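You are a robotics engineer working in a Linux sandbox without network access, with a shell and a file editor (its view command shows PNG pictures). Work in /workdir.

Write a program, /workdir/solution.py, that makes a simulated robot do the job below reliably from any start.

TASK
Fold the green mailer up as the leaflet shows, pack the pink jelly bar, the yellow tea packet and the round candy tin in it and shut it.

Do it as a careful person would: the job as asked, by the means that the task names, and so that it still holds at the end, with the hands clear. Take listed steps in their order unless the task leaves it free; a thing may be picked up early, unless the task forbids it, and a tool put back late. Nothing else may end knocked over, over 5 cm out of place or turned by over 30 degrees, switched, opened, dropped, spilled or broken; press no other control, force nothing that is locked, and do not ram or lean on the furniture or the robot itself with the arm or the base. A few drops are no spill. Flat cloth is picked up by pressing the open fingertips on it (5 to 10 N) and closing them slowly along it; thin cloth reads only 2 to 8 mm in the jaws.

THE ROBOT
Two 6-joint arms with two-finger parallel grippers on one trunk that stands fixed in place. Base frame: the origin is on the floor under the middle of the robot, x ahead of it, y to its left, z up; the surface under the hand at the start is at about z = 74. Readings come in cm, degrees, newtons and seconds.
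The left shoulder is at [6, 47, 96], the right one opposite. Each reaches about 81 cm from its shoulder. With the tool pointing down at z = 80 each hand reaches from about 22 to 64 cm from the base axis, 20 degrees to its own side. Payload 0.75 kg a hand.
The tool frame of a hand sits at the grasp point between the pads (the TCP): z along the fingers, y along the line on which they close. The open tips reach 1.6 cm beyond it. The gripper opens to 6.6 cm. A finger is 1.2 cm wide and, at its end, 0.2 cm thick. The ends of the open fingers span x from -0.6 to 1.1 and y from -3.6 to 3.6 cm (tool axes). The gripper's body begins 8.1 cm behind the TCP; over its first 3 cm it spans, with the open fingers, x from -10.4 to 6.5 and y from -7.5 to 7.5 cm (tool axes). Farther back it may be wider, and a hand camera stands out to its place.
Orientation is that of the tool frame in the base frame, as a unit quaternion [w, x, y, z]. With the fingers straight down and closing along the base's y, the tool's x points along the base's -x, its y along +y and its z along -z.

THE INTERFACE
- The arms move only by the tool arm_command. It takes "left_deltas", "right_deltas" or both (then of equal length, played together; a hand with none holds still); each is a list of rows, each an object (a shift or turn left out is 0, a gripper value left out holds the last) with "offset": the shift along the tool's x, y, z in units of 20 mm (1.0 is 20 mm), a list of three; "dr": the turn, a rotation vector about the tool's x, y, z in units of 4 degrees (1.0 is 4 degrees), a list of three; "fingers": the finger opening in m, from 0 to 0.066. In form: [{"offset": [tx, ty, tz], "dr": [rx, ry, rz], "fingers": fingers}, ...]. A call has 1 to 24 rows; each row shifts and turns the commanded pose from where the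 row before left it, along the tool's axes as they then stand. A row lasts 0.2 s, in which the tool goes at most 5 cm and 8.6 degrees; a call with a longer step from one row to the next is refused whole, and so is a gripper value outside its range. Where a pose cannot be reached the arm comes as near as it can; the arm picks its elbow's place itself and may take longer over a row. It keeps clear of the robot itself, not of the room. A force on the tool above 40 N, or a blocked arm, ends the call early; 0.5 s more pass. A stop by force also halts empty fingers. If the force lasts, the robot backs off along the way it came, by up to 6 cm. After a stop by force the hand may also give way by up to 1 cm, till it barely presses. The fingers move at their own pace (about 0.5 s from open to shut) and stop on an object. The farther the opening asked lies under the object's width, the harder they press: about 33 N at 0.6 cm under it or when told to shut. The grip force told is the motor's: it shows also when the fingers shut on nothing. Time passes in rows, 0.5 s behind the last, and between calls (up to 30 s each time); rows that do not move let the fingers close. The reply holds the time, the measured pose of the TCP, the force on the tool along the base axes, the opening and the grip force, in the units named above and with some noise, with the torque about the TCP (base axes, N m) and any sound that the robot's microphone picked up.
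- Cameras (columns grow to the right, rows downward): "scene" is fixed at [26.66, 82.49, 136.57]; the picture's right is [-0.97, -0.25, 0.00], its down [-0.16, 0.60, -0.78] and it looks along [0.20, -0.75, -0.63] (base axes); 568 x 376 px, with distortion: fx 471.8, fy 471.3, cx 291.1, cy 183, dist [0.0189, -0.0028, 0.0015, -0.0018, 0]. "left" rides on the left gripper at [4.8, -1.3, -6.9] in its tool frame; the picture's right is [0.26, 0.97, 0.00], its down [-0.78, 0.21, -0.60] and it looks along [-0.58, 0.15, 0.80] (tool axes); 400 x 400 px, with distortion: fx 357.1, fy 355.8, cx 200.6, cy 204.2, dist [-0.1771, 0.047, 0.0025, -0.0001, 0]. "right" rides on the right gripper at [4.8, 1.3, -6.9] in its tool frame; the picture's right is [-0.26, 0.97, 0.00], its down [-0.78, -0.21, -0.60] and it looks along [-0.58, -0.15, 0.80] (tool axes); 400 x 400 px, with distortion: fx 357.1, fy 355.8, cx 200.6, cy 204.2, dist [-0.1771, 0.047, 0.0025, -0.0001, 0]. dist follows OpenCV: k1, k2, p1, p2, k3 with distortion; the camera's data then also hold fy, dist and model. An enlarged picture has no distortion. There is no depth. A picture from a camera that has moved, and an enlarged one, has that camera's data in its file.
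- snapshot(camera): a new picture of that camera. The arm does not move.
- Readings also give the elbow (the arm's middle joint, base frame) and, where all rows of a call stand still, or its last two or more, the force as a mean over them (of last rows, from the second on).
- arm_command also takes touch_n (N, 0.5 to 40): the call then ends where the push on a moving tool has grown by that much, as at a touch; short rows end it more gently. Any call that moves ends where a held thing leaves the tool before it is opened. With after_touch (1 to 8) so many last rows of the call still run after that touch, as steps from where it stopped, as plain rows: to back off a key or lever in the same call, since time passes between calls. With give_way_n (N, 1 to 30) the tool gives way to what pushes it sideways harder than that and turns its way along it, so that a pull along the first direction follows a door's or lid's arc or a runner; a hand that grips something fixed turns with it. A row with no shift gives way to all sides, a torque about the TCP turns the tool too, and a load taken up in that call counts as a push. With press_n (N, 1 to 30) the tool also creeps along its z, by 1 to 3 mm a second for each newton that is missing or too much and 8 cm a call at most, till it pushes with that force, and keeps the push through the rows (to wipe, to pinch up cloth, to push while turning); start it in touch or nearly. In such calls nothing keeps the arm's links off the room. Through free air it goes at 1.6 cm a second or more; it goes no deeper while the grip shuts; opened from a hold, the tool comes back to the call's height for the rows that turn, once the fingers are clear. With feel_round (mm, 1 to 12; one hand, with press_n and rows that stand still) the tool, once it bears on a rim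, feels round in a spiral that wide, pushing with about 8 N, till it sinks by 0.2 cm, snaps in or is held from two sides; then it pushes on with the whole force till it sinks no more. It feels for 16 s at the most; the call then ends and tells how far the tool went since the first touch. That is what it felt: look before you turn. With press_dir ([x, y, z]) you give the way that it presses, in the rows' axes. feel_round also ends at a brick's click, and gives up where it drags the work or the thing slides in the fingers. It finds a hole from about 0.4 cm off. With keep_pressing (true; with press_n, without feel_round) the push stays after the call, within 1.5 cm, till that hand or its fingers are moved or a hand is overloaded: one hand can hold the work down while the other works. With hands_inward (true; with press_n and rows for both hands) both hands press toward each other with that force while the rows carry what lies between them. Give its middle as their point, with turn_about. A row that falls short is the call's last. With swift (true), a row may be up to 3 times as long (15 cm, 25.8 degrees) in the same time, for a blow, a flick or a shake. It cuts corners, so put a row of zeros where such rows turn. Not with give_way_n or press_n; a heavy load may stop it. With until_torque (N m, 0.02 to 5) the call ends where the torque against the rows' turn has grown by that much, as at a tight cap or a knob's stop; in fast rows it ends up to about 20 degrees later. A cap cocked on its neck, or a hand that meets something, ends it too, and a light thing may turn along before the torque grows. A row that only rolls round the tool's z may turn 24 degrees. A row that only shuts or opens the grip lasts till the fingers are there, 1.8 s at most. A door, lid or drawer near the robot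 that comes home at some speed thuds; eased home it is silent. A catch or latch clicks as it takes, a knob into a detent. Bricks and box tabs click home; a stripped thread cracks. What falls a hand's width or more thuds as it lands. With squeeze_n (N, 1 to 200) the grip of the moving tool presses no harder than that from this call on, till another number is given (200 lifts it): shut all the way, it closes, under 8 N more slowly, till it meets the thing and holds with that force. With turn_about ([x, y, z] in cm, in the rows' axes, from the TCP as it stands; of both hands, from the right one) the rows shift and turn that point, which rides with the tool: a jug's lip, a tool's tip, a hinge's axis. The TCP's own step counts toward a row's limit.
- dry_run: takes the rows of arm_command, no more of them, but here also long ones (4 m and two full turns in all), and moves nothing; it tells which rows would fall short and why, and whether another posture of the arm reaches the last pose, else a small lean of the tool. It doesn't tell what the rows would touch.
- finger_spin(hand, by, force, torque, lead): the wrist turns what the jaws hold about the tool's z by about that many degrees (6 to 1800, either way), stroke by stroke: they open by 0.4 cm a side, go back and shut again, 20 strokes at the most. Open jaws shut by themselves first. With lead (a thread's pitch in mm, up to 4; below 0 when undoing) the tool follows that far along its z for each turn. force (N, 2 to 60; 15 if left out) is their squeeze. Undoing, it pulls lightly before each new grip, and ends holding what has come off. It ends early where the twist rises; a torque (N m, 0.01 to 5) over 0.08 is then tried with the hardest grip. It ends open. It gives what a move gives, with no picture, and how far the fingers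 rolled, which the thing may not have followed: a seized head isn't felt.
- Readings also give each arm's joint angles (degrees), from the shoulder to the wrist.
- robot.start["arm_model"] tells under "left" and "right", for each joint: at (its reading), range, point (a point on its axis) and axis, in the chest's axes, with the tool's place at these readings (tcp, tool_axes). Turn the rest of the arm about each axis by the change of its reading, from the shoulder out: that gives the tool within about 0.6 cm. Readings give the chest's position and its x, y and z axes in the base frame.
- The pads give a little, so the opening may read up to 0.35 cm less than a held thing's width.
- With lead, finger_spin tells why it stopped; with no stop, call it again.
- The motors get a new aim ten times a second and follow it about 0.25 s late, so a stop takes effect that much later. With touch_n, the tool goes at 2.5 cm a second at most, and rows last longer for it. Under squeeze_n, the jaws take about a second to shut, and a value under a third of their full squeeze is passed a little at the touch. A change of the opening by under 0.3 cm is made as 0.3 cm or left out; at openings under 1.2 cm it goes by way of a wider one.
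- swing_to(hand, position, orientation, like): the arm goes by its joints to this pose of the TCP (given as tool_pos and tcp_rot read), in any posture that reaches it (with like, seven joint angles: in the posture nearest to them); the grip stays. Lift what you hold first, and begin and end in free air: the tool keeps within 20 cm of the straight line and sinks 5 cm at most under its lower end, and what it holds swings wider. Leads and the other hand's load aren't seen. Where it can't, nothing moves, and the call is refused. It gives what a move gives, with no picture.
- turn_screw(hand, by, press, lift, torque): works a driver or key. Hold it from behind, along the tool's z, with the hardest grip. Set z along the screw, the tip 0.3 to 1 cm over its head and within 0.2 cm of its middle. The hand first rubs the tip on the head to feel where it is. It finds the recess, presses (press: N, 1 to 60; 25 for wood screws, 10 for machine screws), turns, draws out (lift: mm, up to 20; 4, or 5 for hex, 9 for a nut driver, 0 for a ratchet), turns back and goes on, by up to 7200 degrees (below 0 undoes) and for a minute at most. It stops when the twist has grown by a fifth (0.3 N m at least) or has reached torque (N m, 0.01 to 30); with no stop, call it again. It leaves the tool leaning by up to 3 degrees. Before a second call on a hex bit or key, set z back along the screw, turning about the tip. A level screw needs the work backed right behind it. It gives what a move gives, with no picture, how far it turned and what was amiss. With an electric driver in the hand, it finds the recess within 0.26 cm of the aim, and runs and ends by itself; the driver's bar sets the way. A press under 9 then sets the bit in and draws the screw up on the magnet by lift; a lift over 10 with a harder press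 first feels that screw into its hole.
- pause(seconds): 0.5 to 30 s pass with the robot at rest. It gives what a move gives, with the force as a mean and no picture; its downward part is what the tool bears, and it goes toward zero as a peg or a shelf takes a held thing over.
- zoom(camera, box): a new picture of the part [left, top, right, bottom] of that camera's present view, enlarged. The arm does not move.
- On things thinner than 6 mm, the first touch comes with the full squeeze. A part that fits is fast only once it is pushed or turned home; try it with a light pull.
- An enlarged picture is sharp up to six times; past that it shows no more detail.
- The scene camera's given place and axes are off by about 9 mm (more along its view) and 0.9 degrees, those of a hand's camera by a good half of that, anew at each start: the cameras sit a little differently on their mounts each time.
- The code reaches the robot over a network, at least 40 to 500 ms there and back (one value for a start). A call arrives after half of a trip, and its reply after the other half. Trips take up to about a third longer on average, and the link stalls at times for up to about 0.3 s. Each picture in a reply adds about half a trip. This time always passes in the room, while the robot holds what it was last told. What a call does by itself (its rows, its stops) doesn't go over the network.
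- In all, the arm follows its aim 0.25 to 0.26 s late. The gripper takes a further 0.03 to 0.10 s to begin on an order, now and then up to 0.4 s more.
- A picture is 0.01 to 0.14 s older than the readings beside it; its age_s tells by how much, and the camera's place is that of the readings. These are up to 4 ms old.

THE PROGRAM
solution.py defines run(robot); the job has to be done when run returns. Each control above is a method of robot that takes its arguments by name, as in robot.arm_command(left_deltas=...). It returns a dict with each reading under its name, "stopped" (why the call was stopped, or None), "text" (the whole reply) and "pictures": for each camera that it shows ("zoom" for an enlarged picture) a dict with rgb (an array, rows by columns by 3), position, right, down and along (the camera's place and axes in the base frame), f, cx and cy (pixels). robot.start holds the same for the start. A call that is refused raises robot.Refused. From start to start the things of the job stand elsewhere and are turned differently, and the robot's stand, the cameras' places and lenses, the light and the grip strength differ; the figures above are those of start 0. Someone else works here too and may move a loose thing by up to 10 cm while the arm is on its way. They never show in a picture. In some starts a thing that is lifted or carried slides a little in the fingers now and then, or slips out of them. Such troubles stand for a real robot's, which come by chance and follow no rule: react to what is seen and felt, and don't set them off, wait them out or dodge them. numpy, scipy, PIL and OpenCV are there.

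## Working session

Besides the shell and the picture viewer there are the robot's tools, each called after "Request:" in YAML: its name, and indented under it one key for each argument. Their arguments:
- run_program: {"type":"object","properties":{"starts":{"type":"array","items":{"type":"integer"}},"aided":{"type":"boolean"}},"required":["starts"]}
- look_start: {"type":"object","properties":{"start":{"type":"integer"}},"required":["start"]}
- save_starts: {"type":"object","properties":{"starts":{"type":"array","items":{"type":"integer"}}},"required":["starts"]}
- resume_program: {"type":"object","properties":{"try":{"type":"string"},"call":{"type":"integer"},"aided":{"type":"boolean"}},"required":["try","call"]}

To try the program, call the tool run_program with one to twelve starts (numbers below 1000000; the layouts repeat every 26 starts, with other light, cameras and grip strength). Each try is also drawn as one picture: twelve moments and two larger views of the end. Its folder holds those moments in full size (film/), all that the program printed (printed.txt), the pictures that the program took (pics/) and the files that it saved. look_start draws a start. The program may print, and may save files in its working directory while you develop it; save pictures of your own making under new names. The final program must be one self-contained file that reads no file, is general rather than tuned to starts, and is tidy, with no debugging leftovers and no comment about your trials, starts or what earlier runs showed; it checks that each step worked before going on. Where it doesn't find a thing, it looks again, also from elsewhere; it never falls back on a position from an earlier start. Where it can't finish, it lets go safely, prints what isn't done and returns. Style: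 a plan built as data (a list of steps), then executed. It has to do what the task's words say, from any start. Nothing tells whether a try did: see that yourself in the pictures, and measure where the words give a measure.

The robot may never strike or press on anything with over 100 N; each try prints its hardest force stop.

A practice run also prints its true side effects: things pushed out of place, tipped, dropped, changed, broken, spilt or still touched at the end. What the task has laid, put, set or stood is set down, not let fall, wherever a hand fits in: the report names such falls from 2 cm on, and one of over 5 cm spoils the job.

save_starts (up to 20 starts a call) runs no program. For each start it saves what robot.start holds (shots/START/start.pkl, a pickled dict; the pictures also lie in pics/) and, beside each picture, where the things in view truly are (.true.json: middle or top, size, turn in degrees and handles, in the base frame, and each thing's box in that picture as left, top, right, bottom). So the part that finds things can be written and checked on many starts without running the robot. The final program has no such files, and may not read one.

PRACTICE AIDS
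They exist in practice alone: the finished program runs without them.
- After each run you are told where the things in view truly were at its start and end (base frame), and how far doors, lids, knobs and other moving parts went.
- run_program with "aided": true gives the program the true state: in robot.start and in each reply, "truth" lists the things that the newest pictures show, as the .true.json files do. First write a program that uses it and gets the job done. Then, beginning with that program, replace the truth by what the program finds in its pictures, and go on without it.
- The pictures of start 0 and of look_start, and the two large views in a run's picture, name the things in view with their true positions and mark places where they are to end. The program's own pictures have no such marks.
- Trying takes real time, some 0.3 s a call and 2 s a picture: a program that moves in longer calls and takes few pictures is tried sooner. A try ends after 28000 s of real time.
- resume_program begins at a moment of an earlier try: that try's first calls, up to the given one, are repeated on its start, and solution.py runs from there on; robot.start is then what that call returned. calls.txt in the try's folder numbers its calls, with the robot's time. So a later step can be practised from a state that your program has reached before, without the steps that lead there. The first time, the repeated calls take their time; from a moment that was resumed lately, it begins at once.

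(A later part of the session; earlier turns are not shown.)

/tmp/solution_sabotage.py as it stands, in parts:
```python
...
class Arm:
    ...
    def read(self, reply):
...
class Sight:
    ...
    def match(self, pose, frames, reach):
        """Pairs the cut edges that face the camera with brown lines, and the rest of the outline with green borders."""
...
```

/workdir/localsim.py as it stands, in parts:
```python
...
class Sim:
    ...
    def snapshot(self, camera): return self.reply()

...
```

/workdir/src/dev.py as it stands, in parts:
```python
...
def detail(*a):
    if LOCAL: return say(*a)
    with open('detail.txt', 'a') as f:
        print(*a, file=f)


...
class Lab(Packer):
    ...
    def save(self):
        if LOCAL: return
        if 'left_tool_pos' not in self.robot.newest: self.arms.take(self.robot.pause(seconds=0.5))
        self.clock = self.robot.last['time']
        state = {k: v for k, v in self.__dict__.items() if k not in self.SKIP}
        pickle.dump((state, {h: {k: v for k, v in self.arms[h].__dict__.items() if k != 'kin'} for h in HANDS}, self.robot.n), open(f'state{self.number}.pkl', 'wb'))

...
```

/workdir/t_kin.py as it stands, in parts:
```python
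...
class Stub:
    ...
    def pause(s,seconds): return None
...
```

View /workdir/v/a.png

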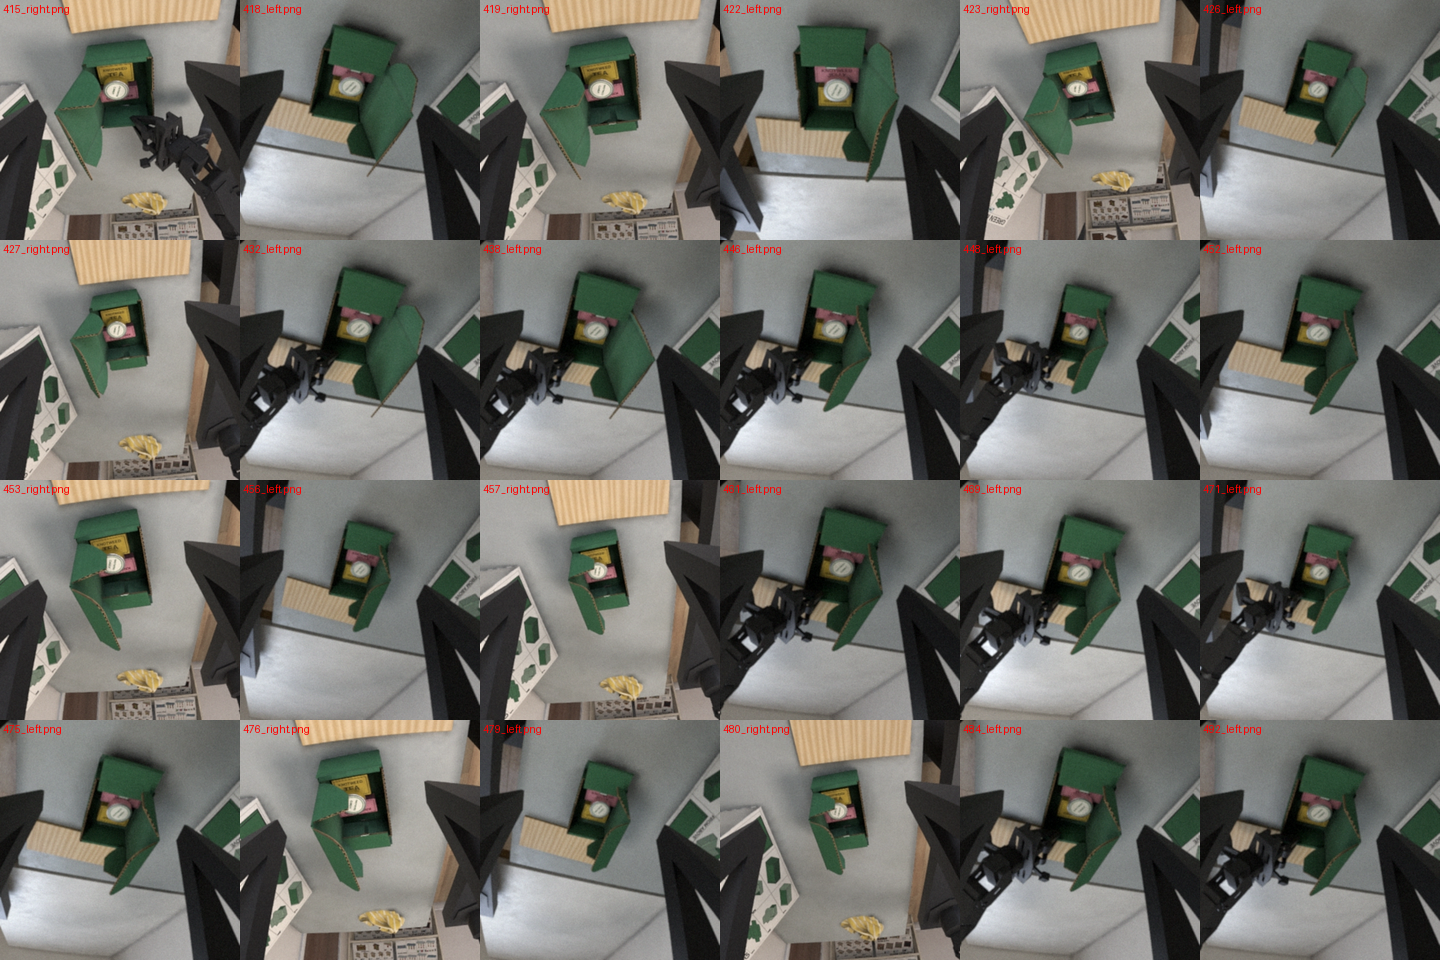

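```bash
cd /workdir && P=runs/090_start166/pics; python - <<'E'
from PIL import Image, ImageDraw
P='runs/090_start166/pics/'
fs='318_left 319_right 322_right 327_left 328_right 344_right 345_left 365_right 366_left 385_right 386_left 388_right 393_right 401_right 408_right 415_right 418_left 419_right'.split()
W=Image.new('RGB',(6*260,3*260))
import numpy as np
for k,f in enumerate(fs):
    im=Image.open(P+f+'.png').convert('RGB'); a=np.array(im).astype(int)
    g=(a[...,1]>a[...,0]+15)&(a[...,1]>a[...,2]+5)
    import scipy.ndimage as N
    l,n=N.label(g); s=np.argmax(N.sum(g,l,range(1,n+1)))+1; ys,xs=np.nonzero(l==s)
    cx,cy=(xs.min()+xs.max())/2,(ys.min()+ys.max())/2; r=max(np.ptp(xs),np.ptp(ys))/2+10
    c=im.crop((int(cx-r),int(cy-r),int(cx+r),int(cy+r))).resize((260,260),Image.LANCZOS)
    c=Image.fromarray((255*(np.array(c)/255)**0.7).astype('uint8'))
    ImageDraw.Draw(c).text((3,3),f,fill=(255,0,0)); W.paste(c,(260*(k%6),260*(k//6)))
W.save('v/a.png')
E
cat src/ops.py
```

```text
# ---- Moves that fold the mailer ----

# A move is (hand, keys, options). With options None the hand travels through free air to its one key.
def cos(a):
    return np.cos(np.radians(a))


def sin(a):
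    return np.sin(np.radians(a))


def to(hand, k):
    return hand, [k], None


def along(hand, keys, **options):
    return hand, list(keys), options


def press_on(hand, k, force):
    """Set a fingertip on the card under a key's point and hold it down."""
    k = set_on(k, k[POINT][2] + CARD, force)
    return [to(hand, moved(k, 2 * UP)), along(hand, [moved(k), k], step=0.8, rest=True)]


def lift_off(hand, k):
    return [along(hand, [moved(k), moved(k, 2.2 * UP)], step=1.0)]


def on_wall(end, radius, angle, y, off=0.0):
    """A point by the front (end -1) or back (end 1) wall, off cm outside its plane."""
    return end * (5.15 + radius * cos(angle) + off * sin(angle)), y, CARD / 2 + radius * sin(angle) - off * cos(angle)


def flick_front(push, down):
    """Set a fingertip on the table before the front wall, push against its edge and take it up along its arc."""
    def at(angle, out=0.0, push=0, down=0):
        radial, onward = np.array([[-cos(angle), 0, sin(angle)], [sin(angle), 0, cos(angle)]])
        k = set_on(key((-5.15 + 0.3 * min(angle / 30, 1), -6.3, 0), 90, (-3, -28), OPEN, 1), 0)
        return moved(k, (5.9 + out) * radial, -radial * push - UP * down + onward * min(angle / 5, 3.5) * (push > 0))

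    return [to("right", moved(at(0, 0.8), (0, 1, 1.3))),
            along("right", [moved(at(0, 0.8), (0, 1, 0), -UP * down), at(0, 0, 3, down), at(0, 0, push / 2, down),
                            at(0, 0, push, down / 2)], step=0.5),
            along("right", [at(a, 0, np.interp(a, (30, 55), (push, 6)))
                            for a in (0, 3, 6, 9, 12, 16, 20, *range(25, 66, 5))]),
            along("right", [at(65, 1.2), at(40, 2)])]


def crease_front():
    """Get a finger under the front wall and bend it far over, so that it springs back to about upright."""
    def at(radius, angle, back=-6, opening=3.5):
        return key(on_wall(-1, radius, angle, -5), 90, (back, -36), opening, 1)

    return [to("right", at(7, 12, -3, OPEN)),
            along("right", [at(5.4, 14, -3, OPEN), at(4.6, 32, -8, OPEN), at(4.2, 55, -10, OPEN),
                            at(4.2, 90, -8, 5)], step=1.2),
            along("right", [at(4.4, a) for a in (104, 119, 134, 149, 153)], step=1.2),
            along("right", [at(4.7, 130), at(5.2, 95), at(8, 80)], step=2)]


def about_front(k, angle):
    """The key turned inward about the front wall's crease."""
    return turned(k, (-5.15, 0, CARD / 2), (0, angle, 0))


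# Ways to pinch the front wall: the fingertips' y and z, and the hand's lean and roll. BY_SIDE pinches a side wall.
LEANING = [(4.5, 2.8, 35, -90), (2.0, 3.0, 35, -90), (2.0, 3.2, 35, 90), (2.0, 2.8, 20, -90), (2.0, 2.8, 20, 90)]
UPRIGHT = [(2.0, 2.8, 0, -90), (2.0, 2.8, -12, -90)]
ASIDE = [(2.2, 4.15, 48, -90)]
BY_SIDE = [()]
HELD = 88.5
# The fingers shut firmly only in one step from an opening about this wide.
AJAR = 1.5


def grip_key(hand, style, wall=HELD):
    """The hand shut on the mailer in one of these ways, with the front wall at this angle."""
    if not style:
        return mirror(key((-0.8, 8.0, 4.0), 180, (-38, 0)), side_of(hand))
    y, z, lean, roll = style
    return about_front(mirror(key((-5.15, y, z), roll, (0, lean)), side_of(hand)), wall - 90)


def drawn_back(k, distance, opening):
    return moved(k, -distance * key_pose(k)[:3, 2], opening=opening)


def open_grip(hand, style, rest):
    """The fingers astride a wall that rests at this angle."""
    k, sag = grip_key(hand, style), max(HELD - rest, 0)
    spread = 2.4 * sin(sag)
    return moved(k, about_front(k, -sag)[POINT] - k[POINT] - (spread / 2, 0, 0), opening=3.8 + spread)


def pinch(hand, style, rest=90):
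    """Close on a wall, which sets it upright."""
    k, wide = grip_key(hand, style), open_grip(hand, style, rest)
    ajar = k + (wide - k) * AJAR / wide[OPENING]
    return [to(hand, drawn_back(wide, 5.5, wide[OPENING])), along(hand, [wide, ajar, k, k, k], rest=True)]


def grip_anew(hand, k):
    return [along(hand, [moved(k, opening=AJAR)] * 3 + [k] * 3, rest=True)]


def let_go(hand, k):
    return [along(hand, [k, moved(k, opening=3.4), drawn_back(k, 5.5, 3.4)])]


def lid_key(a, y=4.8, radius=11.8):
    """A finger of the left hand under the lid, which stands in line with the back wall at this angle."""
    return key(on_wall(1, radius, a, y), max(18 - a * 1.05, -80),
               (-15 + min(a, 60) * 0.25, 53 + min(a, 40) * 0.35), OPEN, 1)


def under_lid(grip):
    """The right hand lifts the mailer a little, so that a finger of the left hand gets under the lid."""
    at = lid_key
    raised = turned(turned(grip, (25.9, 0, 0), (0, 9, 0)), (25.9, -6, 0), (4, 0, 0))
    return [to("left", moved(at(0, 14), 1.5 * UP)), along("right", [raised]),
            along("left", [at(1.5, 14), at(1.5, 9), at(2)]), along("right", [grip])]


def raise_back():
    """Lift the lid, and the back wall with it."""
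    at = lid_key
    return [along("left", [at(a) for a in (8, 18, 32, 48)], step=2),
            along("left", [at(a) for a in (63, 75, 85, 93)], step=2),
            along("left", [at(a, 4) for a in (75, 55, 40)] + [at(38, 15)], step=3)]


def lay_back(rest):
    """Lay the back wall over the mailer's floor."""
    def at(a, y=3.8):
        return lid_key(a, y, 12.8)

    return [to("left", at(rest - 14, 15)), along("left", [at(rest - 14), at(rest + 5)], step=2),
            along("left", [at(a) for a in np.linspace(rest + 5, 105, 5)[1:]] + [lid_key(120)], step=2),
            along("left", [lid_key(132), lid_key(141, radius=10.8), lid_key(149, radius=10)], step=2)]


def back_key(angle, lean, force=0):
    """A fingertip of the right hand on the outside of the back wall."""
    slant = (180 - angle) / 2
    return key(on_wall(1, 4.8, angle, -4.5, 0.15), 0, (5, -lean), push=(-force * sin(slant), 0, -force * cos(slant)))


def ease_back():
    """Let the back wall spring up again."""
    return [along("left", [lid_key(a) for a in (125, 105, 88, 74)] + [lid_key(74, 15)], step=3)]


DRAW_BY = (0, 11), (3, 11), (-3, 11), (8, 10), (0, 17), (-3, 17), (15, 6), (-8, 10)
HOLD_FLAT = key((3, -5.3, 0), 0, (12, 32))
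HOLD_FRONT = key((3.7, 3, 0), 0, (15, 32))
HOLD_BACK = key((-1, -2.5, 0), 180, (-12, -38))
HOLD_WALL = key((-3.5, 7.7, 5.8), -90, (0, 50))
HOLD_STRIP = key((0, -15.5, 0), 90, (0, -42), OPEN)


def fold_in(hand, place, start, spare):
    """Sweep a panel inward with one finger, and squeeze it against the panel that it hangs on till the fingers are
    spare cm apart. place(angle, depth, reach, opening) gives the key for a fingertip so far from their crease."""
    def at(angle, radius, behind=1.3):
        depth = radius * sin(angle) - 0.2 * cos(angle)
        return place(angle, depth, radius * cos(angle) + 0.6 * sin(angle), max(depth + 0.15 + behind, 0))

    shut = place(180, spare / 2 + 0.2, -2.8, spare)
    return [to(hand, at(start - 28, 5.4)),
            along(hand, [at(a, 3.25) for a in np.linspace(start - 24, 72, 8)], step=1.0),
            along(hand, [at(100, 3.1, 1.0), at(125, 3.0, 0.5)], step=1.0),
            along(hand, [at(150, 2.9, 0.1)] + [shut] * 4, step=1.2),
            along(hand, [at(140, 3.0, 0.8), at(100, 3.3), at(65, 5.3, 1.2)], step=2)]


def from_side(hand, end, hinge, heights, leans, pivot, tilt, tip_first=0):
    """For fold_in on an upright crease of a panel that stands at the front (end -1) or back (end 1),
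    tilted outward about a pivot this high."""
    def place(angle, depth, reach, opening):
        height, lean = (np.interp(angle, (70, 165), ends) for ends in (heights, leans))
        trail = end * np.interp(angle, (-35, 0, 28, 60), (0, tip_first, tip_first, 0))
        k = key((end * (5.15 - depth), hinge + reach, height), -90, (trail, lean), opening, -end)
        return mirror(turned(k, (end * 5.15, 0, pivot), (0, end * tilt, 0)), side_of(hand))

    return place


def fold_ear(hand, end, wall, start=0):
    place = from_side(hand, end, 8.0, (1.8, 2.8), (42, 57), CARD / 2, 90 - wall, 14 * (end > 0))
    return fold_in(hand, place, start, 0.85)


def right_back(hand, start):
    """Push the back wall upright from behind with the outer finger."""
    def at(angle, away=0):
        k = drawn_back(key(on_wall(1, 4.4, 90, 7.0, 0.15), -90, (0, 55), OPEN, 1), away, OPEN)
        return mirror(turned(k, (5.15, 0, CARD / 2), (0, 90 - angle, 0)), side_of(hand))

    return [to(hand, at(start - 12, 4)),
            along(hand, [at(start - 12), at(96), at(96), at(start - 8), at(start - 8, 4)], step=1.0)]


def fold_wing(hand, lid, start=42):
    return fold_in(hand, from_side(hand, 1, 7.2, (10.6, 11.3), (62, 70), 5.95, -lid), start, 0)


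def bend_wing(hand, lid, start=0, most=88):
    """Pinch one of the lid's wings and turn it inward."""
    def at(angle, opening=0, away=0):
        k = drawn_back(key((5.15, 7.2 + 2.9, 5.95 + 5.9), -90, (0, 46)), away, opening)
        k = turned(turned(k, (5.15, 7.2, 0), (0, 0, angle)), (5.15, 0, 5.95), (0, -lid, 0))
        return mirror(k, side_of(hand))

    back = 0.56 * most - 6
    return [to(hand, at(start, 5, 4.5)),
            along(hand, [at(start, 5), at(start, AJAR), at(start), at(start)], rest=True),
            along(hand, [at(a) for a in np.linspace(start, most, 8)[1:]]),
            along(hand, [at(a) for a in np.linspace(most, back, 4)[1:]] + [at(back, 3), at(back, 3, 4.5)], step=2)]


def rock(hand, grip, side, top=55):
    """Roll the held mailer onto one side and back."""
    def at(angle):
        return turned(moved(grip, -0.2 * UP * (angle > 0)), (0, side * 8.33, 0), (-side * angle, 0, 0))

    return [along(hand, [at(a) for a in np.linspace(0, top, 7)[1:]], step=2),
            along(hand, [at(a) for a in np.linspace(top, 0, 5)[1:]], step=3),
            *grip_anew(hand, grip)]


def strip_key(hand, y, z, lean, roll, opening=0, push=0):
    """The inner finger's tip by a side wall."""
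    return mirror(key((-0.6, y, z), roll, (-4 - (roll + 174) / 15, lean), opening, 1, (0, 0, -push)), side_of(hand))


def astride(hand, y, z, outer_z, outer_y=8.45, push=0):
    """One fingertip inside a side wall and the other outside."""
    lean = np.degrees(np.arctan2(z - outer_z, outer_y - y))
    return strip_key(hand, y, z, lean, -172 + 0.6 * lean, min(np.hypot(z - outer_z, outer_y - y), OPEN), push)


def raise_strip(hand):
    """Get under a side strip and stand it up."""
    def at(angle, radius, lean):
        return strip_key(hand, 8.33 + radius * cos(angle), 0.15 + radius * sin(angle), lean, -174 + 1.8 * lean)

    return [to(hand, at(7, 14, 40)),
            along(hand, [at(8, 10.5, 40), at(25, 10, 42), at(45, 9.8, 40), at(65, 9.6, 35), at(85, 9.6, 28)], step=2)]


def curl_strip(hand):
    """Bend the standing strip in over the ears."""
    def at(angle, radius, lean, opening=0):
        return strip_key(hand, 8.0 + radius * cos(angle), 5.95 + radius * sin(angle), lean, -174 + 1.8 * lean, opening)

    return [along(hand, [at(110, 3.8, 24), at(135, 4.0, 15, 3), astride(hand, 4.2, 7.8, 6.3, 10.7),
                         astride(hand, 3.7, 6.4, 4.5, 9.9), astride(hand, 3.6, 5.8, 4.2, 8.6)], step=1.2)]


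def take_curled(hand, outer, slope):
    """Come astride a strip that is curled already, its inner wall at this slope, and set its outer wall up."""
    def at(part, spare=0.15):
        a, b = outer + part * (90 - outer), slope + part * (185 - slope)
        y, z = 8.33 + 5.8 * cos(a) + 0.6 * cos(b - 50), 0.15 + 5.8 * sin(a) + 0.6 * sin(b - 50)
        return astride(hand, y + 3.5 * cos(b) + spare * sin(b), z + 3.5 * sin(b) - spare * cos(b),
                       0.15 + 4.3 * sin(a) - spare * cos(a), 8.33 + 4.3 * cos(a) + spare * sin(a))

    return [to(hand, drawn_back(at(0, 0.8), 3.5, at(0, 0.8)[OPENING])),
            along(hand, [at(0, 0.8), at(0), at(0.33), at(0.67), at(1), astride(hand, 3.6, 5.8, 4.2, 8.6)], step=1.0)]


def roll_strip(hand):
    """Draw the inner wall down toward the floor."""
    return [along(hand, [astride(hand, 3.7, 4.8, 3.7), astride(hand, 4.0, 3.6, 3.1), astride(hand, 4.5, 2.5, 2.5),
                         astride(hand, 5.2, 1.5, 1.7)], step=0.8)]


def close_strip(hand):
    """Squeeze the inner wall against the outer one."""
    return [along(hand, [astride(hand, 6.0, 1.7, 1.9), astride(hand, 6.8, 2.1, 2.2, 8.4),
                         astride(hand, 7.5, 2.6, 2.6, 8.2), astride(hand, 7.5, 2.8, 2.8, 8.2)], step=0.6)]


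def seat_tab(hand, opening=0.8):
    """Push the squeezed wall down, so that its tab goes into the floor's slot."""
    def at(z, push):
        return astride(hand, 7.9 - opening / 2, z, z, 7.9 + opening / 2, push)

    return [along(hand, [at(3.4, 0)] * 2), along(hand, [at(2.2, 8), at(1.4, 10)], step=0.4)]


def lower_strip(hand, width):
    return [along(hand, [astride(hand, 8.45 - width, 2.6, 2.6), astride(hand, 8.45 - width, 1.4, 1.6)])]


def leave_strip(hand):
    return [along(hand, [astride(hand, 6.4, 2.6, 2.6, 9.6), astride(hand, 6.4, 8, 7.3, 9.6)], step=2)]


def on_lid(angle, s, y, off=0.0):
    """A point s cm from the lid's crease and off cm outside its plane; the lid stands upright at angle 0."""
    return 5.15 - s * sin(angle) + off * cos(angle), y, 5.95 + s * cos(angle) + off * sin(angle)


def open_lid(hand, start=0, end=-50):
    """Push the lid back with a fingertip."""
    def at(angle, off=-0.4):
        return mirror(key(on_lid(angle, 8, 4.5, off), -130, (-30 - 0.3 * angle, 42)), side_of(hand))

    return [to(hand, at(start, -2.5)), along(hand, [at(a) for a in np.linspace(start, end, 5)], step=2),
            along(hand, [at(end / 2), at(0, -1)], step=3)]


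def on_flap(lid, flap, d, y, off=0.0):
    """A point d cm from the flap's crease and off cm outside its plane."""
    x, _, z = on_lid(lid, 9.85, y)
    return x - d * sin(lid + flap) + off * cos(lid + flap), y, z + d * cos(lid + flap) + off * sin(lid + flap)


def fold_flap(hand, lid, start):
    """Pinch the flap and turn it inward."""
    def at(angle, y=4.2, opening=0):
        k = key((5.15, y, 5.95 + 9.85 + 2.8), 90, (0, 82), opening)
        k = turned(turned(k, (5.15, 0, 5.95 + 9.85), (0, -angle, 0)), (5.15, 0, 5.95), (0, -lid, 0))
        return mirror(k, side_of(hand))

    return [to(hand, at(start, 9.5, 5)),
            along(hand, [at(start, opening=opening) for opening in (5, AJAR, 0, 0)], rest=True),
            along(hand, map(at, np.linspace(start, 112, 9)[1:])),
            along(hand, [at(94), at(75), at(57), at(57, opening=3), at(57, 9.5, 3)], step=2)]


def raise_lid(hand, lid, flap, lean):
    """Lift a half shut lid with the fingertips under its flap."""
    def at(angle, y=5.0, off=-1.0):
        return mirror(key(on_flap(angle, flap, 3.4, y, off), -90, lean), side_of(hand))

    return [to(hand, at(lid, 9.5, -2.4)), along(hand, [at(lid, 5, -2.4), *map(at, np.linspace(lid, -42, 8))]),
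            along(hand, [at(-20), at(0, 5, -2), at(0, 9.5, -2)], step=2)]


def lid_grip(hand, lid, flap, d=3.2, s=6.6, off=0.15):
    """One fingertip on the flap, d cm from their crease, and the other on the lid."""
    front, back = np.array(on_flap(lid, flap, d, 0.5, off)), np.array(on_lid(lid, s, 0.5, off))
    x, _, z = back - front
    k = key(back, -90, (0, 20), np.hypot(x, z), 1)
    return mirror(turned(k, back, (0, -np.degrees(np.arctan2(z, x)), 0)), side_of(hand))


def tip_lid(hand, lid, flap):
    """Tip the lid forward while curling its flap in."""
    at = partial(lid_grip, hand)
    return [to(hand, at(lid, flap, 3.0, 8.0, 1.3)),
            along(hand, [at(lid, flap, 3.2, 7.8), at(lid + 14, flap + 8, 3.2, 7.4), at(14, 85, 3.2, 6.8)], step=1.0),
            along(hand, [at(20, 105), at(24, 124), at(25, 124)], step=1.0)]


def lower_lid(hand):
    """Lower the lid till its curled flap is behind the front wall."""
    at = partial(lid_grip, hand, flap=124)
    return [along(hand, map(at, (34, 42, 50)), step=1.0), along(hand, map(at, (58, 66)), step=0.8)]


def lid_tip(hand, angle, s, pitch, opening, off=0.15, push=0):
    """The rear fingertip on the lid."""
    point = on_lid(angle, s, 0.5, off)
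    return mirror(turned(key(point, -90, (0, 20), opening, 1, (0, 0, -push)), point, (0, -pitch, 0)), side_of(hand))


def press_lid(hand):
    """Let the flap go and press the lid home."""
    at = partial(lid_tip, hand)
    return [along(hand, [at(69, 6.6, 24, 3.9), at(72, 6.8, 8, 5)], step=0.8),
            along(hand, [at(80, 7, -4, 5.5), at(90, 7, -8, 5.5, push=4), at(93, 7, -8, 5.5, push=8)], step=0.6),
            along(hand, [at(90, 7, -8, 5.5), at(90, 7, -8, 5.5, 4)], step=0.8)]


def item_key(x, y, z, opening, lean=0):
    return key((x, y, z + 0.4), 180, (-22, lean), opening)


def item_grip(tilt=0, lean=0):
    """The hand's pose on an item, in the item's frame."""
    return frame(rot(np.radians((tilt, lean, 0))), (0, 0, 0.4 + abs(tilt) / 20)) @ key_pose(item_key(0, 0, -0.4, 0))


def put_in(size, grip, y, level):
    """Lower a held thing into the mailer, leaning clear of a near side wall, slide it up to the back and let go."""
    def at(x, z, opening=0):
        return item_key(x, y, level + hang + z, opening, lean)

    lean = -np.sign(y) * np.interp(abs(y) + size[1] / 2, (4.4, 5.2), (0, 8))
    hang = -apply(key_pose(item_key(0, 0, 0, 0, lean)) @ inverse(grip), block((0, *size[1:])))[:, 2].min()
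    x, wide = min(4.2 - size[0] / 2, 1.0), size[1] + 0.6
    last = x + (1.1 if size[0] > 7 else 0)
    return [to("right", at(x, 8.5 - level)),
            along("right", [at(x, 3), at(x, 0.6), at(last, 0.4), at(last, -0.1)], step=1.2, rest=True),
            along("right", [at(last, -0.1, wide)], grip=wide),
            along("right", [at(x, 8.5 - level, wide)], step=2.5, squeeze_n=200)]
```

View /workdir/v/a.png

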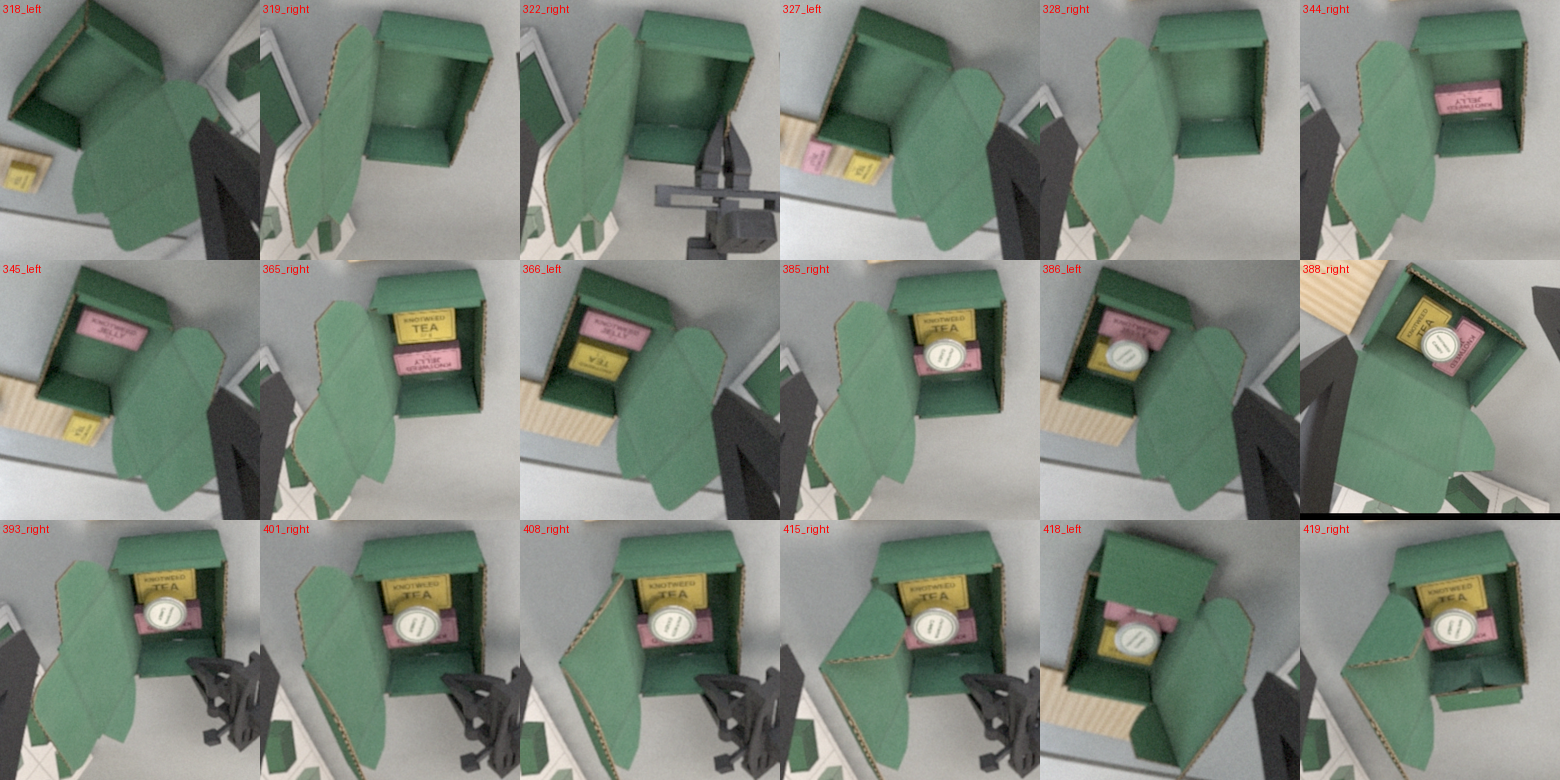

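```bash
cd /workdir && cat > t_pop.py <<'E'
import glob,re,sys
for d in sorted(glob.glob('runs/08[4-9]_start*')):
    try: L=open(d+'/detail.txt').read().split('\n')
    except: continue
    step=None; out={}
    for l in L:
        m=re.match(r'== (\d+)',l)
        if m: step=int(m.group(1))
        if step and step>=14 and 'LOOK' not in l:
            for k in ('lwt','rwt'):
                m=re.search(k+r'=(-?\d+)',l)
                if m: out.setdefault((k,step),[]).append(int(m.group(1)))
    if out: print(d[5:], ' | '.join(k+' '+' '.join(f'{min(out[k,s])}-{max(out[k,s])}' for s in range(14,21) if (k,s) in out) for k in ('lwt','rwt')))
E
python t_pop.py
cat > solution.py <<'E'
def run(robot):
    seen = {}
    for cam in ("scene", "right", "left"):
        for t in robot.snapshot(camera=cam).get("truth", []):
            seen[t["name"]] = t
    for n, t in sorted(seen.items()):
        if "now" in t and ("wall" in n):
            print(n[13:], t["now"], end="; ")
    print(seen.get("green mailer"))
    r = robot.pause(seconds=0.5)
    print({k: r[k] for k in r if k.startswith(("left", "right")) and "joint" not in k and "elbow" not in k})
E
```

```text
084_start120 lwt 80-80 80-80 80-81 80-82 80-80 80-80 80-80 | rwt 82-82 82-82 82-82 82-82 81-82 81-82 80-81
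085_start120 lwt 80-80 80-81 80-80 80-81 80-80 80-80 80-80 | rwt 82-82 82-82 82-82 82-82 82-82 81-83 80-81
086_start120 lwt 80-80 | rwt 82-82
087_start138 lwt 80-80 79-80 79-79 79-80 78-78 78-78 78-79 | rwt 81-81 81-81 81-81 81-81 81-82 81-83 81-81
087_start140 lwt 80-80 80-80 80-80 80-81 80-80 80-80 80-80 | rwt 82-82 82-82 82-82 82-82 82-82 82-83 81-82
087_start141 lwt 80-80 80-80 80-80 80-81 80-80 80-80 80-80 | rwt 79-79 79-79 79-79 79-79 79-80 79-81 79-79
087_start142 lwt 80-80 80-81 80-80 80-81 80-80 80-80 80-80 | rwt 81-81 81-81 81-81 81-81 81-82 82-83 81-82
087_start143 lwt 80-80 80-80 80-80 80-81 79-79 79-79 79-79 | rwt 83-83 83-83 83-83 83-83 83-83 82-83 82-82
087_start144 lwt 81-81 81-81 81-81 80-81 80-80 80-80 80-80 | rwt 80-80 80-80 80-80 80-80 80-81 81-81 80-80
087_start145 lwt 80-80 80-80 80-80 79-81 79-79 79-79 79-79 | rwt 82-82 82-82 82-82 82-82 82-83 81-83 81-81
087_start147 lwt 80-80 80-80 80-80 80-81 79-79 79-79 79-79 | rwt 82-82 82-82 82-82 82-82 82-82 81-83 81-81
087_start148 lwt 80-80 80-81 81-81 80-81 79-79 79-79 79-80 | rwt 81-81 81-81 81-81 81-81 81-82 81-82 81-81
089_start149 lwt 80-80 80-80 80-80 80-81 80-80 80-80 80-80 | rwt 80-80 80-80 80-80 80-80 80-81 80-82 80-80
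089_start150 lwt 80-80 80-81 80-80 80-82 80-80 80-80 80-80 | rwt 82-82 82-82 82-82 82-82 81-82 81-82 80-80
089_start151 lwt 80-80 80-80 80-80 79-80 79-79 79-79 79-79 | rwt 81-81 81-81 81-81 81-81 81-81 80-81 80-80
089_start152 lwt 80-80 80-80 80-80 79-80 79-79 79-79 79-79 | rwt 82-82 82-82 82-82 82-82 82-82 81-83 81-81
089_start153 lwt 80-80 80-81 80-80 80-81 80-80 80-89 89-89 | rwt 81-81 81-81 81-81 81-81 81-81 79-81 79-79
089_start154 lwt 81-81 80-81 80-80 80-80 79-79 79-80 80-80 | rwt 82-82 82-82 82-82 82-82 82-82 81-82 81-81
089_start155 lwt 80-80 80-81 81-81 81-82 80-80 80-80 80-80 | rwt 82-82 82-82 82-82 82-82 82-83 82-83 82-82
089_start156 lwt 80-80 80-80 80-80 80-81 79-79 79-79 79-79 | rwt 82-82 82-82 82-82 82-82 82-82 82-83 81-82
089_start157 lwt 81-81 81-82 82-82 81-83 81-81 81-81 81-81 | rwt 82-82 82-82 82-82 82-82 82-83 81-84 81-81
089_start158 lwt 80-80 80-81 81-81 80-82 80-80 80-80 80-80 | rwt 82-82 82-82 82-82 82-82 82-82 82-82 81-81
089_start159 lwt 80-80 80-80 80-80 80-81 79-79 79-79 79-79 | rwt 80-80 80-80 80-80 80-80 80-81 80-81 79-80
089_start160 lwt 80-80 80-80 80-80 79-80 79-79 79-79 79-79 | rwt 80-80 80-80 80-80 80-80 80-81 80-81 79-80
```

Request:
resume_program:
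  try: "090_start166"
  call: 345
  aided: true

```text
start 166: the program ran to its end; ended at 772 s after 4 calls; force stops 1, the hardest at 40 N; side effects: gift left side is still touched; gift left inner is still touched; picture: runs/091_start166/film.png
truly, at the start (base frame, cm): green mailer middle [30.9, 19.2, 74.1], turned -100.0 degrees; pink jelly bar middle [37.1, -17.4, 75.8], turned -93.0 degrees; green mailer inside top [31.3, 19.1, 74.3], turned -100.0 degrees; yellow tea packet middle [44.7, -17.8, 75.8], turned -93.0 degrees; round candy tin middle [28.7, -17.1, 75.8], turned -93.0 degrees; preserves board middle [36.5, -17.4, 74.4], turned -93.0 degrees; green mailer right outer wall middle [28.9, 8.1, 74.1], turned to -0.0 degrees (shut 90.0, open 0.0); green mailer right front ear middle [21.3, 10.5, 74.1], turned to -0.0 degrees (shut 90.0, open 0.0); green mailer right inner wall middle [27.7, 1.8, 74.1], turned to -0.0 degrees (shut 90.0, open 0.0); green mailer right wall top middle [28.3, 4.9, 74.1], turned to -0.0 degrees (shut 90.0, open 0.0); green mailer front wall middle [23.0, 20.6, 74.1], turned to -0.0 degrees (shut 90.0, open 0.0); green mailer right back ear middle [36.9, 7.7, 74.1], turned to 0.0 degrees (shut 90.0, open 0.0); green mailer back wall middle [38.8, 17.7, 74.1], turned to -0.0 degrees (shut 90.0, open 0.0); green mailer left front ear middle [25.0, 30.7, 74.1], turned to -0.0 degrees (shut 90.0, open 0.0); green mailer left outer wall middle [32.9, 30.3, 74.1], turned to -0.0 degrees (shut 90.0, open 0.0); green mailer right lid wing middle [45.0, 7.2, 74.1], turned to 0.0 degrees (shut 90.0, open 0.0)
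truly, at the end (base frame, cm): green mailer middle [42.0, -0.4, 74.2], turned -94.0 degrees; pink jelly bar middle [43.1, 2.0, 75.2], turned -2.0 degrees; green mailer inside top [42.4, -0.4, 74.3], turned -94.0 degrees; yellow tea packet middle [42.6, -3.4, 75.2], turned 176.0 degrees; round candy tin middle [43.1, -0.6, 77.0], turned 64.0 degrees; green mailer left front ear middle [39.5, 7.8, 77.1], turned to 89.5 degrees (shut 90.0, open 0.0); green mailer left wall top middle [42.5, 7.6, 80.1], turned to 75.6 degrees (shut 90.0, open 0.0); green mailer left inner wall middle [42.5, 7.3, 77.3], turned to 104.7 degrees (shut 90.0, open 0.0); green mailer left outer wall middle [42.6, 7.9, 77.1], turned to 89.8 degrees (shut 90.0, open 0.0); green mailer left back ear middle [45.8, 7.4, 77.2], turned to 89.5 degrees (shut 90.0, open 0.0); green mailer front wall middle [36.7, -0.1, 77.0], turned to 86.7 degrees (shut 90.0, open 0.0); green mailer left lid wing middle [49.8, 8.4, 84.8], turned to 10.2 degrees (shut 90.0, open 0.0); green mailer back wall middle [47.5, -0.8, 77.1], turned to 82.8 degrees (shut 90.0, open 0.0); green mailer lid middle [49.6, -0.9, 84.6], turned to -12.6 degrees (shut 90.0, open 0.0); green mailer right inner wall middle [41.5, -8.0, 77.3], turned to 99.5 degrees (shut 90.0, open 0.0); green mailer right wall top middle [41.5, -8.4, 80.0], turned to 79.7 degrees (shut 90.0, open 0.0)
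truly, parts that move: green mailer right outer wall turns from 90 (shut) to 0 (open) degrees: -0 at the start, -0.6 to 90.4 on the way, 89.6 at the end; green mailer right front ear turns from 90 (shut) to 0 (open) degrees: -0 at the start, -6.5 to 170 on the way, 89.4 at the end; green mailer right inner wall turns from 90 (shut) to 0 (open) degrees: -0 at the start, -0.1 to 111.4 on the way, 99.5 at the end; green mailer right wall top turns from 90 (shut) to 0 (open) degrees: -0 at the start, -0.6 to 99.2 on the way, 79.7 at the end; green mailer front wall turns from 90 (shut) to 0 (open) degrees: -0 at the start, -0 to 137.1 on the way, 86.7 at the end; green mailer right back ear turns from 90 (shut) to 0 (open) degrees: 0 at the start, -55.7 to 168.2 on the way, 89.4 at the end; green mailer back wall turns from 90 (shut) to 0 (open) degrees: -0 at the start, -0 to 156.3 on the way, 82.8 at the end; green mailer left front ear turns from 90 (shut) to 0 (open) degrees: -0 at the start, -6.5 to 167.6 on the way, 89.5 at the end
back wall 82.8; front wall 86.8; left inner wall 104.7; left outer wall 89.8; left wall top 75.6; right inner wall 99.5; right wall top 79.7; {'name': 'green mailer', 'centre': [42.0, -0.4, 74.2], 'size': [16.6, 10.3, 0.3], 'yaw': -94.0, 'tilt': 0, 'foot_top_z': [74.0, 74.3]}
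{'left_tool_pos': [40.07, 7.4, 79.26], 'left_tcp_rot': [0.018, 0.945, -0.013, 0.327], 'left_force': [-1.5, 1.4, 0.6], 'left_mean force': [-1.74, 2.39, 1.04], 'left_wrist_torque': [0.08, 0.05, 0.06], 'left_gripper_width': 0.85, 'left_gripper_force': 30.0, 'right_tool_pos': [40.37, -21.71, 103.96], 'right_tcp_rot': [-0.095, 0.736, -0.668, -0.065], 'right_force': [1.0, 1.6, -3.5], 'right_mean force': [1.07, 0.75, -3.26], 'right_wrist_torque': [0.2, -0.22, -0.05], 'right_gripper_width': 6.58, 'right_gripper_force': 0.1}
```

```bash
cd /workdir && cp solution.py x_probe.py && cp old/final_090.py solution.py
```

```text
(no output)
```

```bash
cd /workdir && cmp solution.py old/final_090.py && cat > t_pop.py <<'E'
import glob,re,sys
for d in sorted(glob.glob('runs/0[78][0-9]_start*')):
    try: L=open(d+'/detail.txt').read().split('\n')
    except: continue
    step=None; out={}
    for l in L:
        m=re.match(r'== (\d+)',l)
        if m: step=int(m.group(1))
        if step and step>=9 and 'LOOK' not in l:
            for k in ('bw','fw','lwt'):
                m=re.search(' '+k+r'=(-?\d+)',l)
                if m: out.setdefault((k,step),[]).append(int(m.group(1)))
    if not out: continue
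    bw=[out['bw',s][-1] for s in range(9,20) if ('bw',s) in out]
    lw=[out['lwt',s][-1] for s in range(11,20) if ('lwt',s) in out]
    if bw and (min(bw)<88 or (lw and min(lw)<78)): print(d[5:], 'bw', bw, 'lwt', lw)
    else: print('.',end='')
E
python t_pop.py; cat src/look.py
```

```text
......................087_start139 bw [88, 89, 90] lwt [34]
.....087_start145 bw [88, 89, 87, 89, 89, 89, 89, 90, 91, 90, 91] lwt [80, 80, 80, 80, 80, 80, 79, 79, 79]
..........089_start156 bw [88, 89, 86, 89, 89, 89, 90, 90, 88, 90, 89] lwt [80, 80, 80, 80, 80, 80, 80, 79, 79]
....

# ---- Looking ----

# Ways to look at a point, the best first: bearing, elevation and distance.
FROM_SIDE = {"left": [(-70, 48, 41), (-55, 52, 40), (-85, 56, 38), (-40, 60, 38), (-60, 70, 38), (-60, 42, 47)],
             "right": [(80, 48, 41), (65, 50, 42), (75, 42, 47), (95, 55, 38), (50, 58, 38), (60, 70, 38)]}
FROM_ELSEWHERE = {hand: ways[2:] + ways[:2] for hand, ways in FROM_SIDE.items()}
FROM_AFAR = {hand: [(bearing, 55, 52) for bearing, _, _ in ways] + ways for hand, ways in FROM_SIDE.items()}
LOOKS = FROM_SIDE, FROM_ELSEWHERE, FROM_AFAR
FROM_ABOVE = [(bearing, elevation, distance) for elevation, distance in ((80, 42), (80, 35), (70, 38), (62, 40))
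              for bearing in (30, 60, 0, 90)]


class Lookout(Cell):
    """A cell that finds things with the hands' cameras."""

    def __init__(self, robot):
        super().__init__(robot)
        self.errors = {hand: np.zeros(12) for hand in HANDS}
        self.fingers = {}
        self.casts = {}
        self.fixed = {}
        self.filled = False

    def shot(self, hand):
        """A picture by the hand's camera, placed as well as the arm is known."""
        view = View(self.robot.snapshot(camera=hand)["pictures"][hand])
        view.hand, view.joints, view.mount = hand, self.arms[hand].q, inverse(self.arms[hand].pose) @ view.stated
        return self.placed(view)

    def placed(self, view):
        """The view with its camera's corrected pose, and with the fingers masked."""
        view.pose = camera_pose(self.arms[view.hand], view, self.errors[view.hand])
        if view.hand in self.fingers:
            view.hidden, view.cast = view.hidden | (self.fingers[view.hand] < 4), self.casts[view.hand]
        return view

    def tour(self, hand, count):
        """Poses on the hand's own side that see the flat blank, with joints as different as can be."""
        arm, divide = self.arms[hand], 0.6 * self.box[1, 3] + 3
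        poses = np.array([aimed(hand, apply(self.box, (*target, 0)), *way) for target, *way in product(
            ((-2, 4 * side_of(hand)), (10, 0)), range(0, 360, 20), (45, 60, 80), (28, 40), (-100, -50, 0, 50, 100))])
        q, spare = arm.kin.solve_all(poses)
        x, y, z = (poses[:, :3, :3] @ hand_shape(hand, OPEN)[1].T + poses[:, :3, 3:]).transpose(1, 0, 2)
        rooms = [spare - 2, (z - 85).min(axis=1), (self.leaflet_x - 4 + 0.3 * (z - TABLE_Z) - x).min(axis=1),
                 (side_of(hand) * (y - divide) - 4).min(axis=1), x.min(axis=1) - 8, np.degrees(q[:, 4]) - 20,
                 (np.radians([65, 120, 115, 150]) - np.abs(q[:, [1, 3, 4, 5]])).min(axis=1)]
        fit = np.flatnonzero(np.min(rooms, axis=0) > 0)
        spread = q[fit] * [2, 2, 2, 1, 1.5, 0.7]
        chosen = [np.argmin(np.linalg.norm(spread - spread.mean(axis=0), axis=1))]
        while len(chosen) < count:
            chosen.append(np.argmax(np.linalg.norm(spread[:, None] - spread[chosen], axis=2).min(axis=1)))
        return poses[sorted(fit[chosen], key=lambda k: q[k, 5] + q[k, 3])]

    def calibrate(self, count):
        """Look at the flat blank from many poses to learn how each arm and its camera truly stand."""
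        views = []
        for poses in zip(*(self.tour(hand, count) for hand in HANDS)):
            for hand, pose in zip(HANDS, poses):
                with suppress(Trouble):
                    self.reach(hand, pose, OPEN)
                    views.append(self.shot(hand))
        self.learn(views)
        return views

    def learn(self, views):
        """Work out the cameras' mounts, the joints' errors and the blank's place from these views. A view in which
        the blank's outline is not matched at first is tried again once the arms are better known."""
        for hand in HANDS:
            own = [view for view in views if view.hand == hand]
            if len(own) < 6:
                raise Trouble(f"the {hand} camera has too few views")
            self.fingers[hand] = find_fingers(own)
            self.casts[hand] = np.median([view.find_cast() for view in own], axis=0)
            mount = find_mount(own[0], self.fingers[hand])
            misses = np.abs(finger_errors(own[0], self.fingers[hand], mount))
            if np.abs(mount / MOUNT_SPREAD).max() > 6 or np.percentile(misses, 70) > 1.5:
                self.fingers.clear()
                raise Trouble(f"the {hand} camera does not see its fingers well")
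            self.errors[hand] = np.r_[np.zeros(6), mount]
        sights = dict.fromkeys(views)
        for least in (1, 3, 6):
            sights = {view: sight or sight_on_blank(self.placed(view), self.place()) for view, sight in sights.items()}
            good = [(view, *sight) for view, sight in sights.items() if sight]
            if any(sum(view.hand == hand for view, _, _ in good) < least for hand in HANDS):
                raise Trouble("the flat mailer is not seen well")
            self.errors, place, misfit = fit_arms(self.arms, good, self.fingers, self.errors, self.place())
            self.box = standing(place)
            if len(good) == len(views):
                break
        if np.percentile(misfit, 85) > 4:
            raise Trouble("the pictures of the flat mailer disagree")
        for hand in HANDS:
            self.arms[hand].offset = self.errors[hand][:6]
        for view in views:
            self.placed(view)

    def turn_to(self, hand, target, ways):
        """Bring a hand's camera to look at a point in the first of these ways that is free."""
        arm = self.arms[hand]
        for way in ways:
            pose = aimed(hand, target, *way)
            if arm.opening == OPEN and np.all(np.array(gap(arm.true, pose)) < (4, 3)):
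                break
            if arm.allows(arm.kin.solve(pose), OPEN):
                with suppress(Trouble):
                    self.make_way(hand, [pose])
                    self.reach(hand, pose, OPEN)
                    break
        else:
            raise Trouble(f"the {hand} hand finds no place to look from")
        self.idle.add(hand)

    def sight(self, view):
        """The view's evidence, without what the other arm or the packed things may hide."""
        arm = self.arms[other(view.hand)]
        hulls = [apply(arm.true, hull) for hull in hand_hulls(arm.hand, arm.width)]
        forearm = self.arm_points(arm.hand)[-72:]
        hulls += [forearm[k:k + 18] for k in range(0, 60, 12)] + [np.vstack([forearm[:6], hulls[3]])]
        if self.filled:
            hulls.append(apply(self.box, cuboid((-4, 4.6), (-5.5, 5.5), (1, 3))))
        return Sight(view, view.covered(hulls, 3), self.leaflet_x)

    def estimate(self, views, expected):
        """Take the mailer's place and folds from these views; gives the misfit (cm2)."""
        before, after = (np.r_[self.place(), 0, 0, list(folds.values())]
                         for folds in (self.folds, self.folds | expected))
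        likely = np.linspace(after, before, 1 + min(2, int(np.abs(after - before).max() / 12)))
        state, misfit = fit_mailer(list(map(self.sight, views)), likely, expected, self.fixed)
        if misfit < 160:
            self.box = standing(state[:3])
        if misfit < 25 and np.linalg.norm(state[:2] - before[:2]) < 3:
            self.folds = dict(zip(FOLDS, state[5:])) | self.fixed
        return misfit

    def views_of_mailer(self, ways):
        seeing = []
        for hand in sorted(set(HANDS) - self.staying, key=lambda hand: (hand in self.idle, hand)):
            with suppress(Trouble):
                self.turn_to(hand, self.card_points().mean(axis=0), ways[hand])
                seeing.append(hand)
        return [self.shot(hand) for hand in seeing]

    def look(self, expected=None, looks=LOOKS):
        """See with the free hands where the mailer stands and how it is folded, given some folds that are expected
        to have changed. Where it has moved far or isn't seen well, look again, then from elsewhere."""
        before, misfit = self.box, np.inf
        for ways in looks:
            last, views = self.box, self.views_of_mailer(ways)
            if views:
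                misfit = self.estimate(views, expected or {})
                if misfit < 12 and gap(last, self.box)[0] < 3:
                    break
        for hand in self.staying:
            self.keys[hand] = carried(self.keys[hand], inverse(self.box) @ before)
        if misfit >= 25:
            raise Trouble("the mailer is not seen well")
        if self.staying - set(self.load) and gap(before, self.box)[0] > 3:
            raise Trouble("the mailer has moved from under the hand")
```

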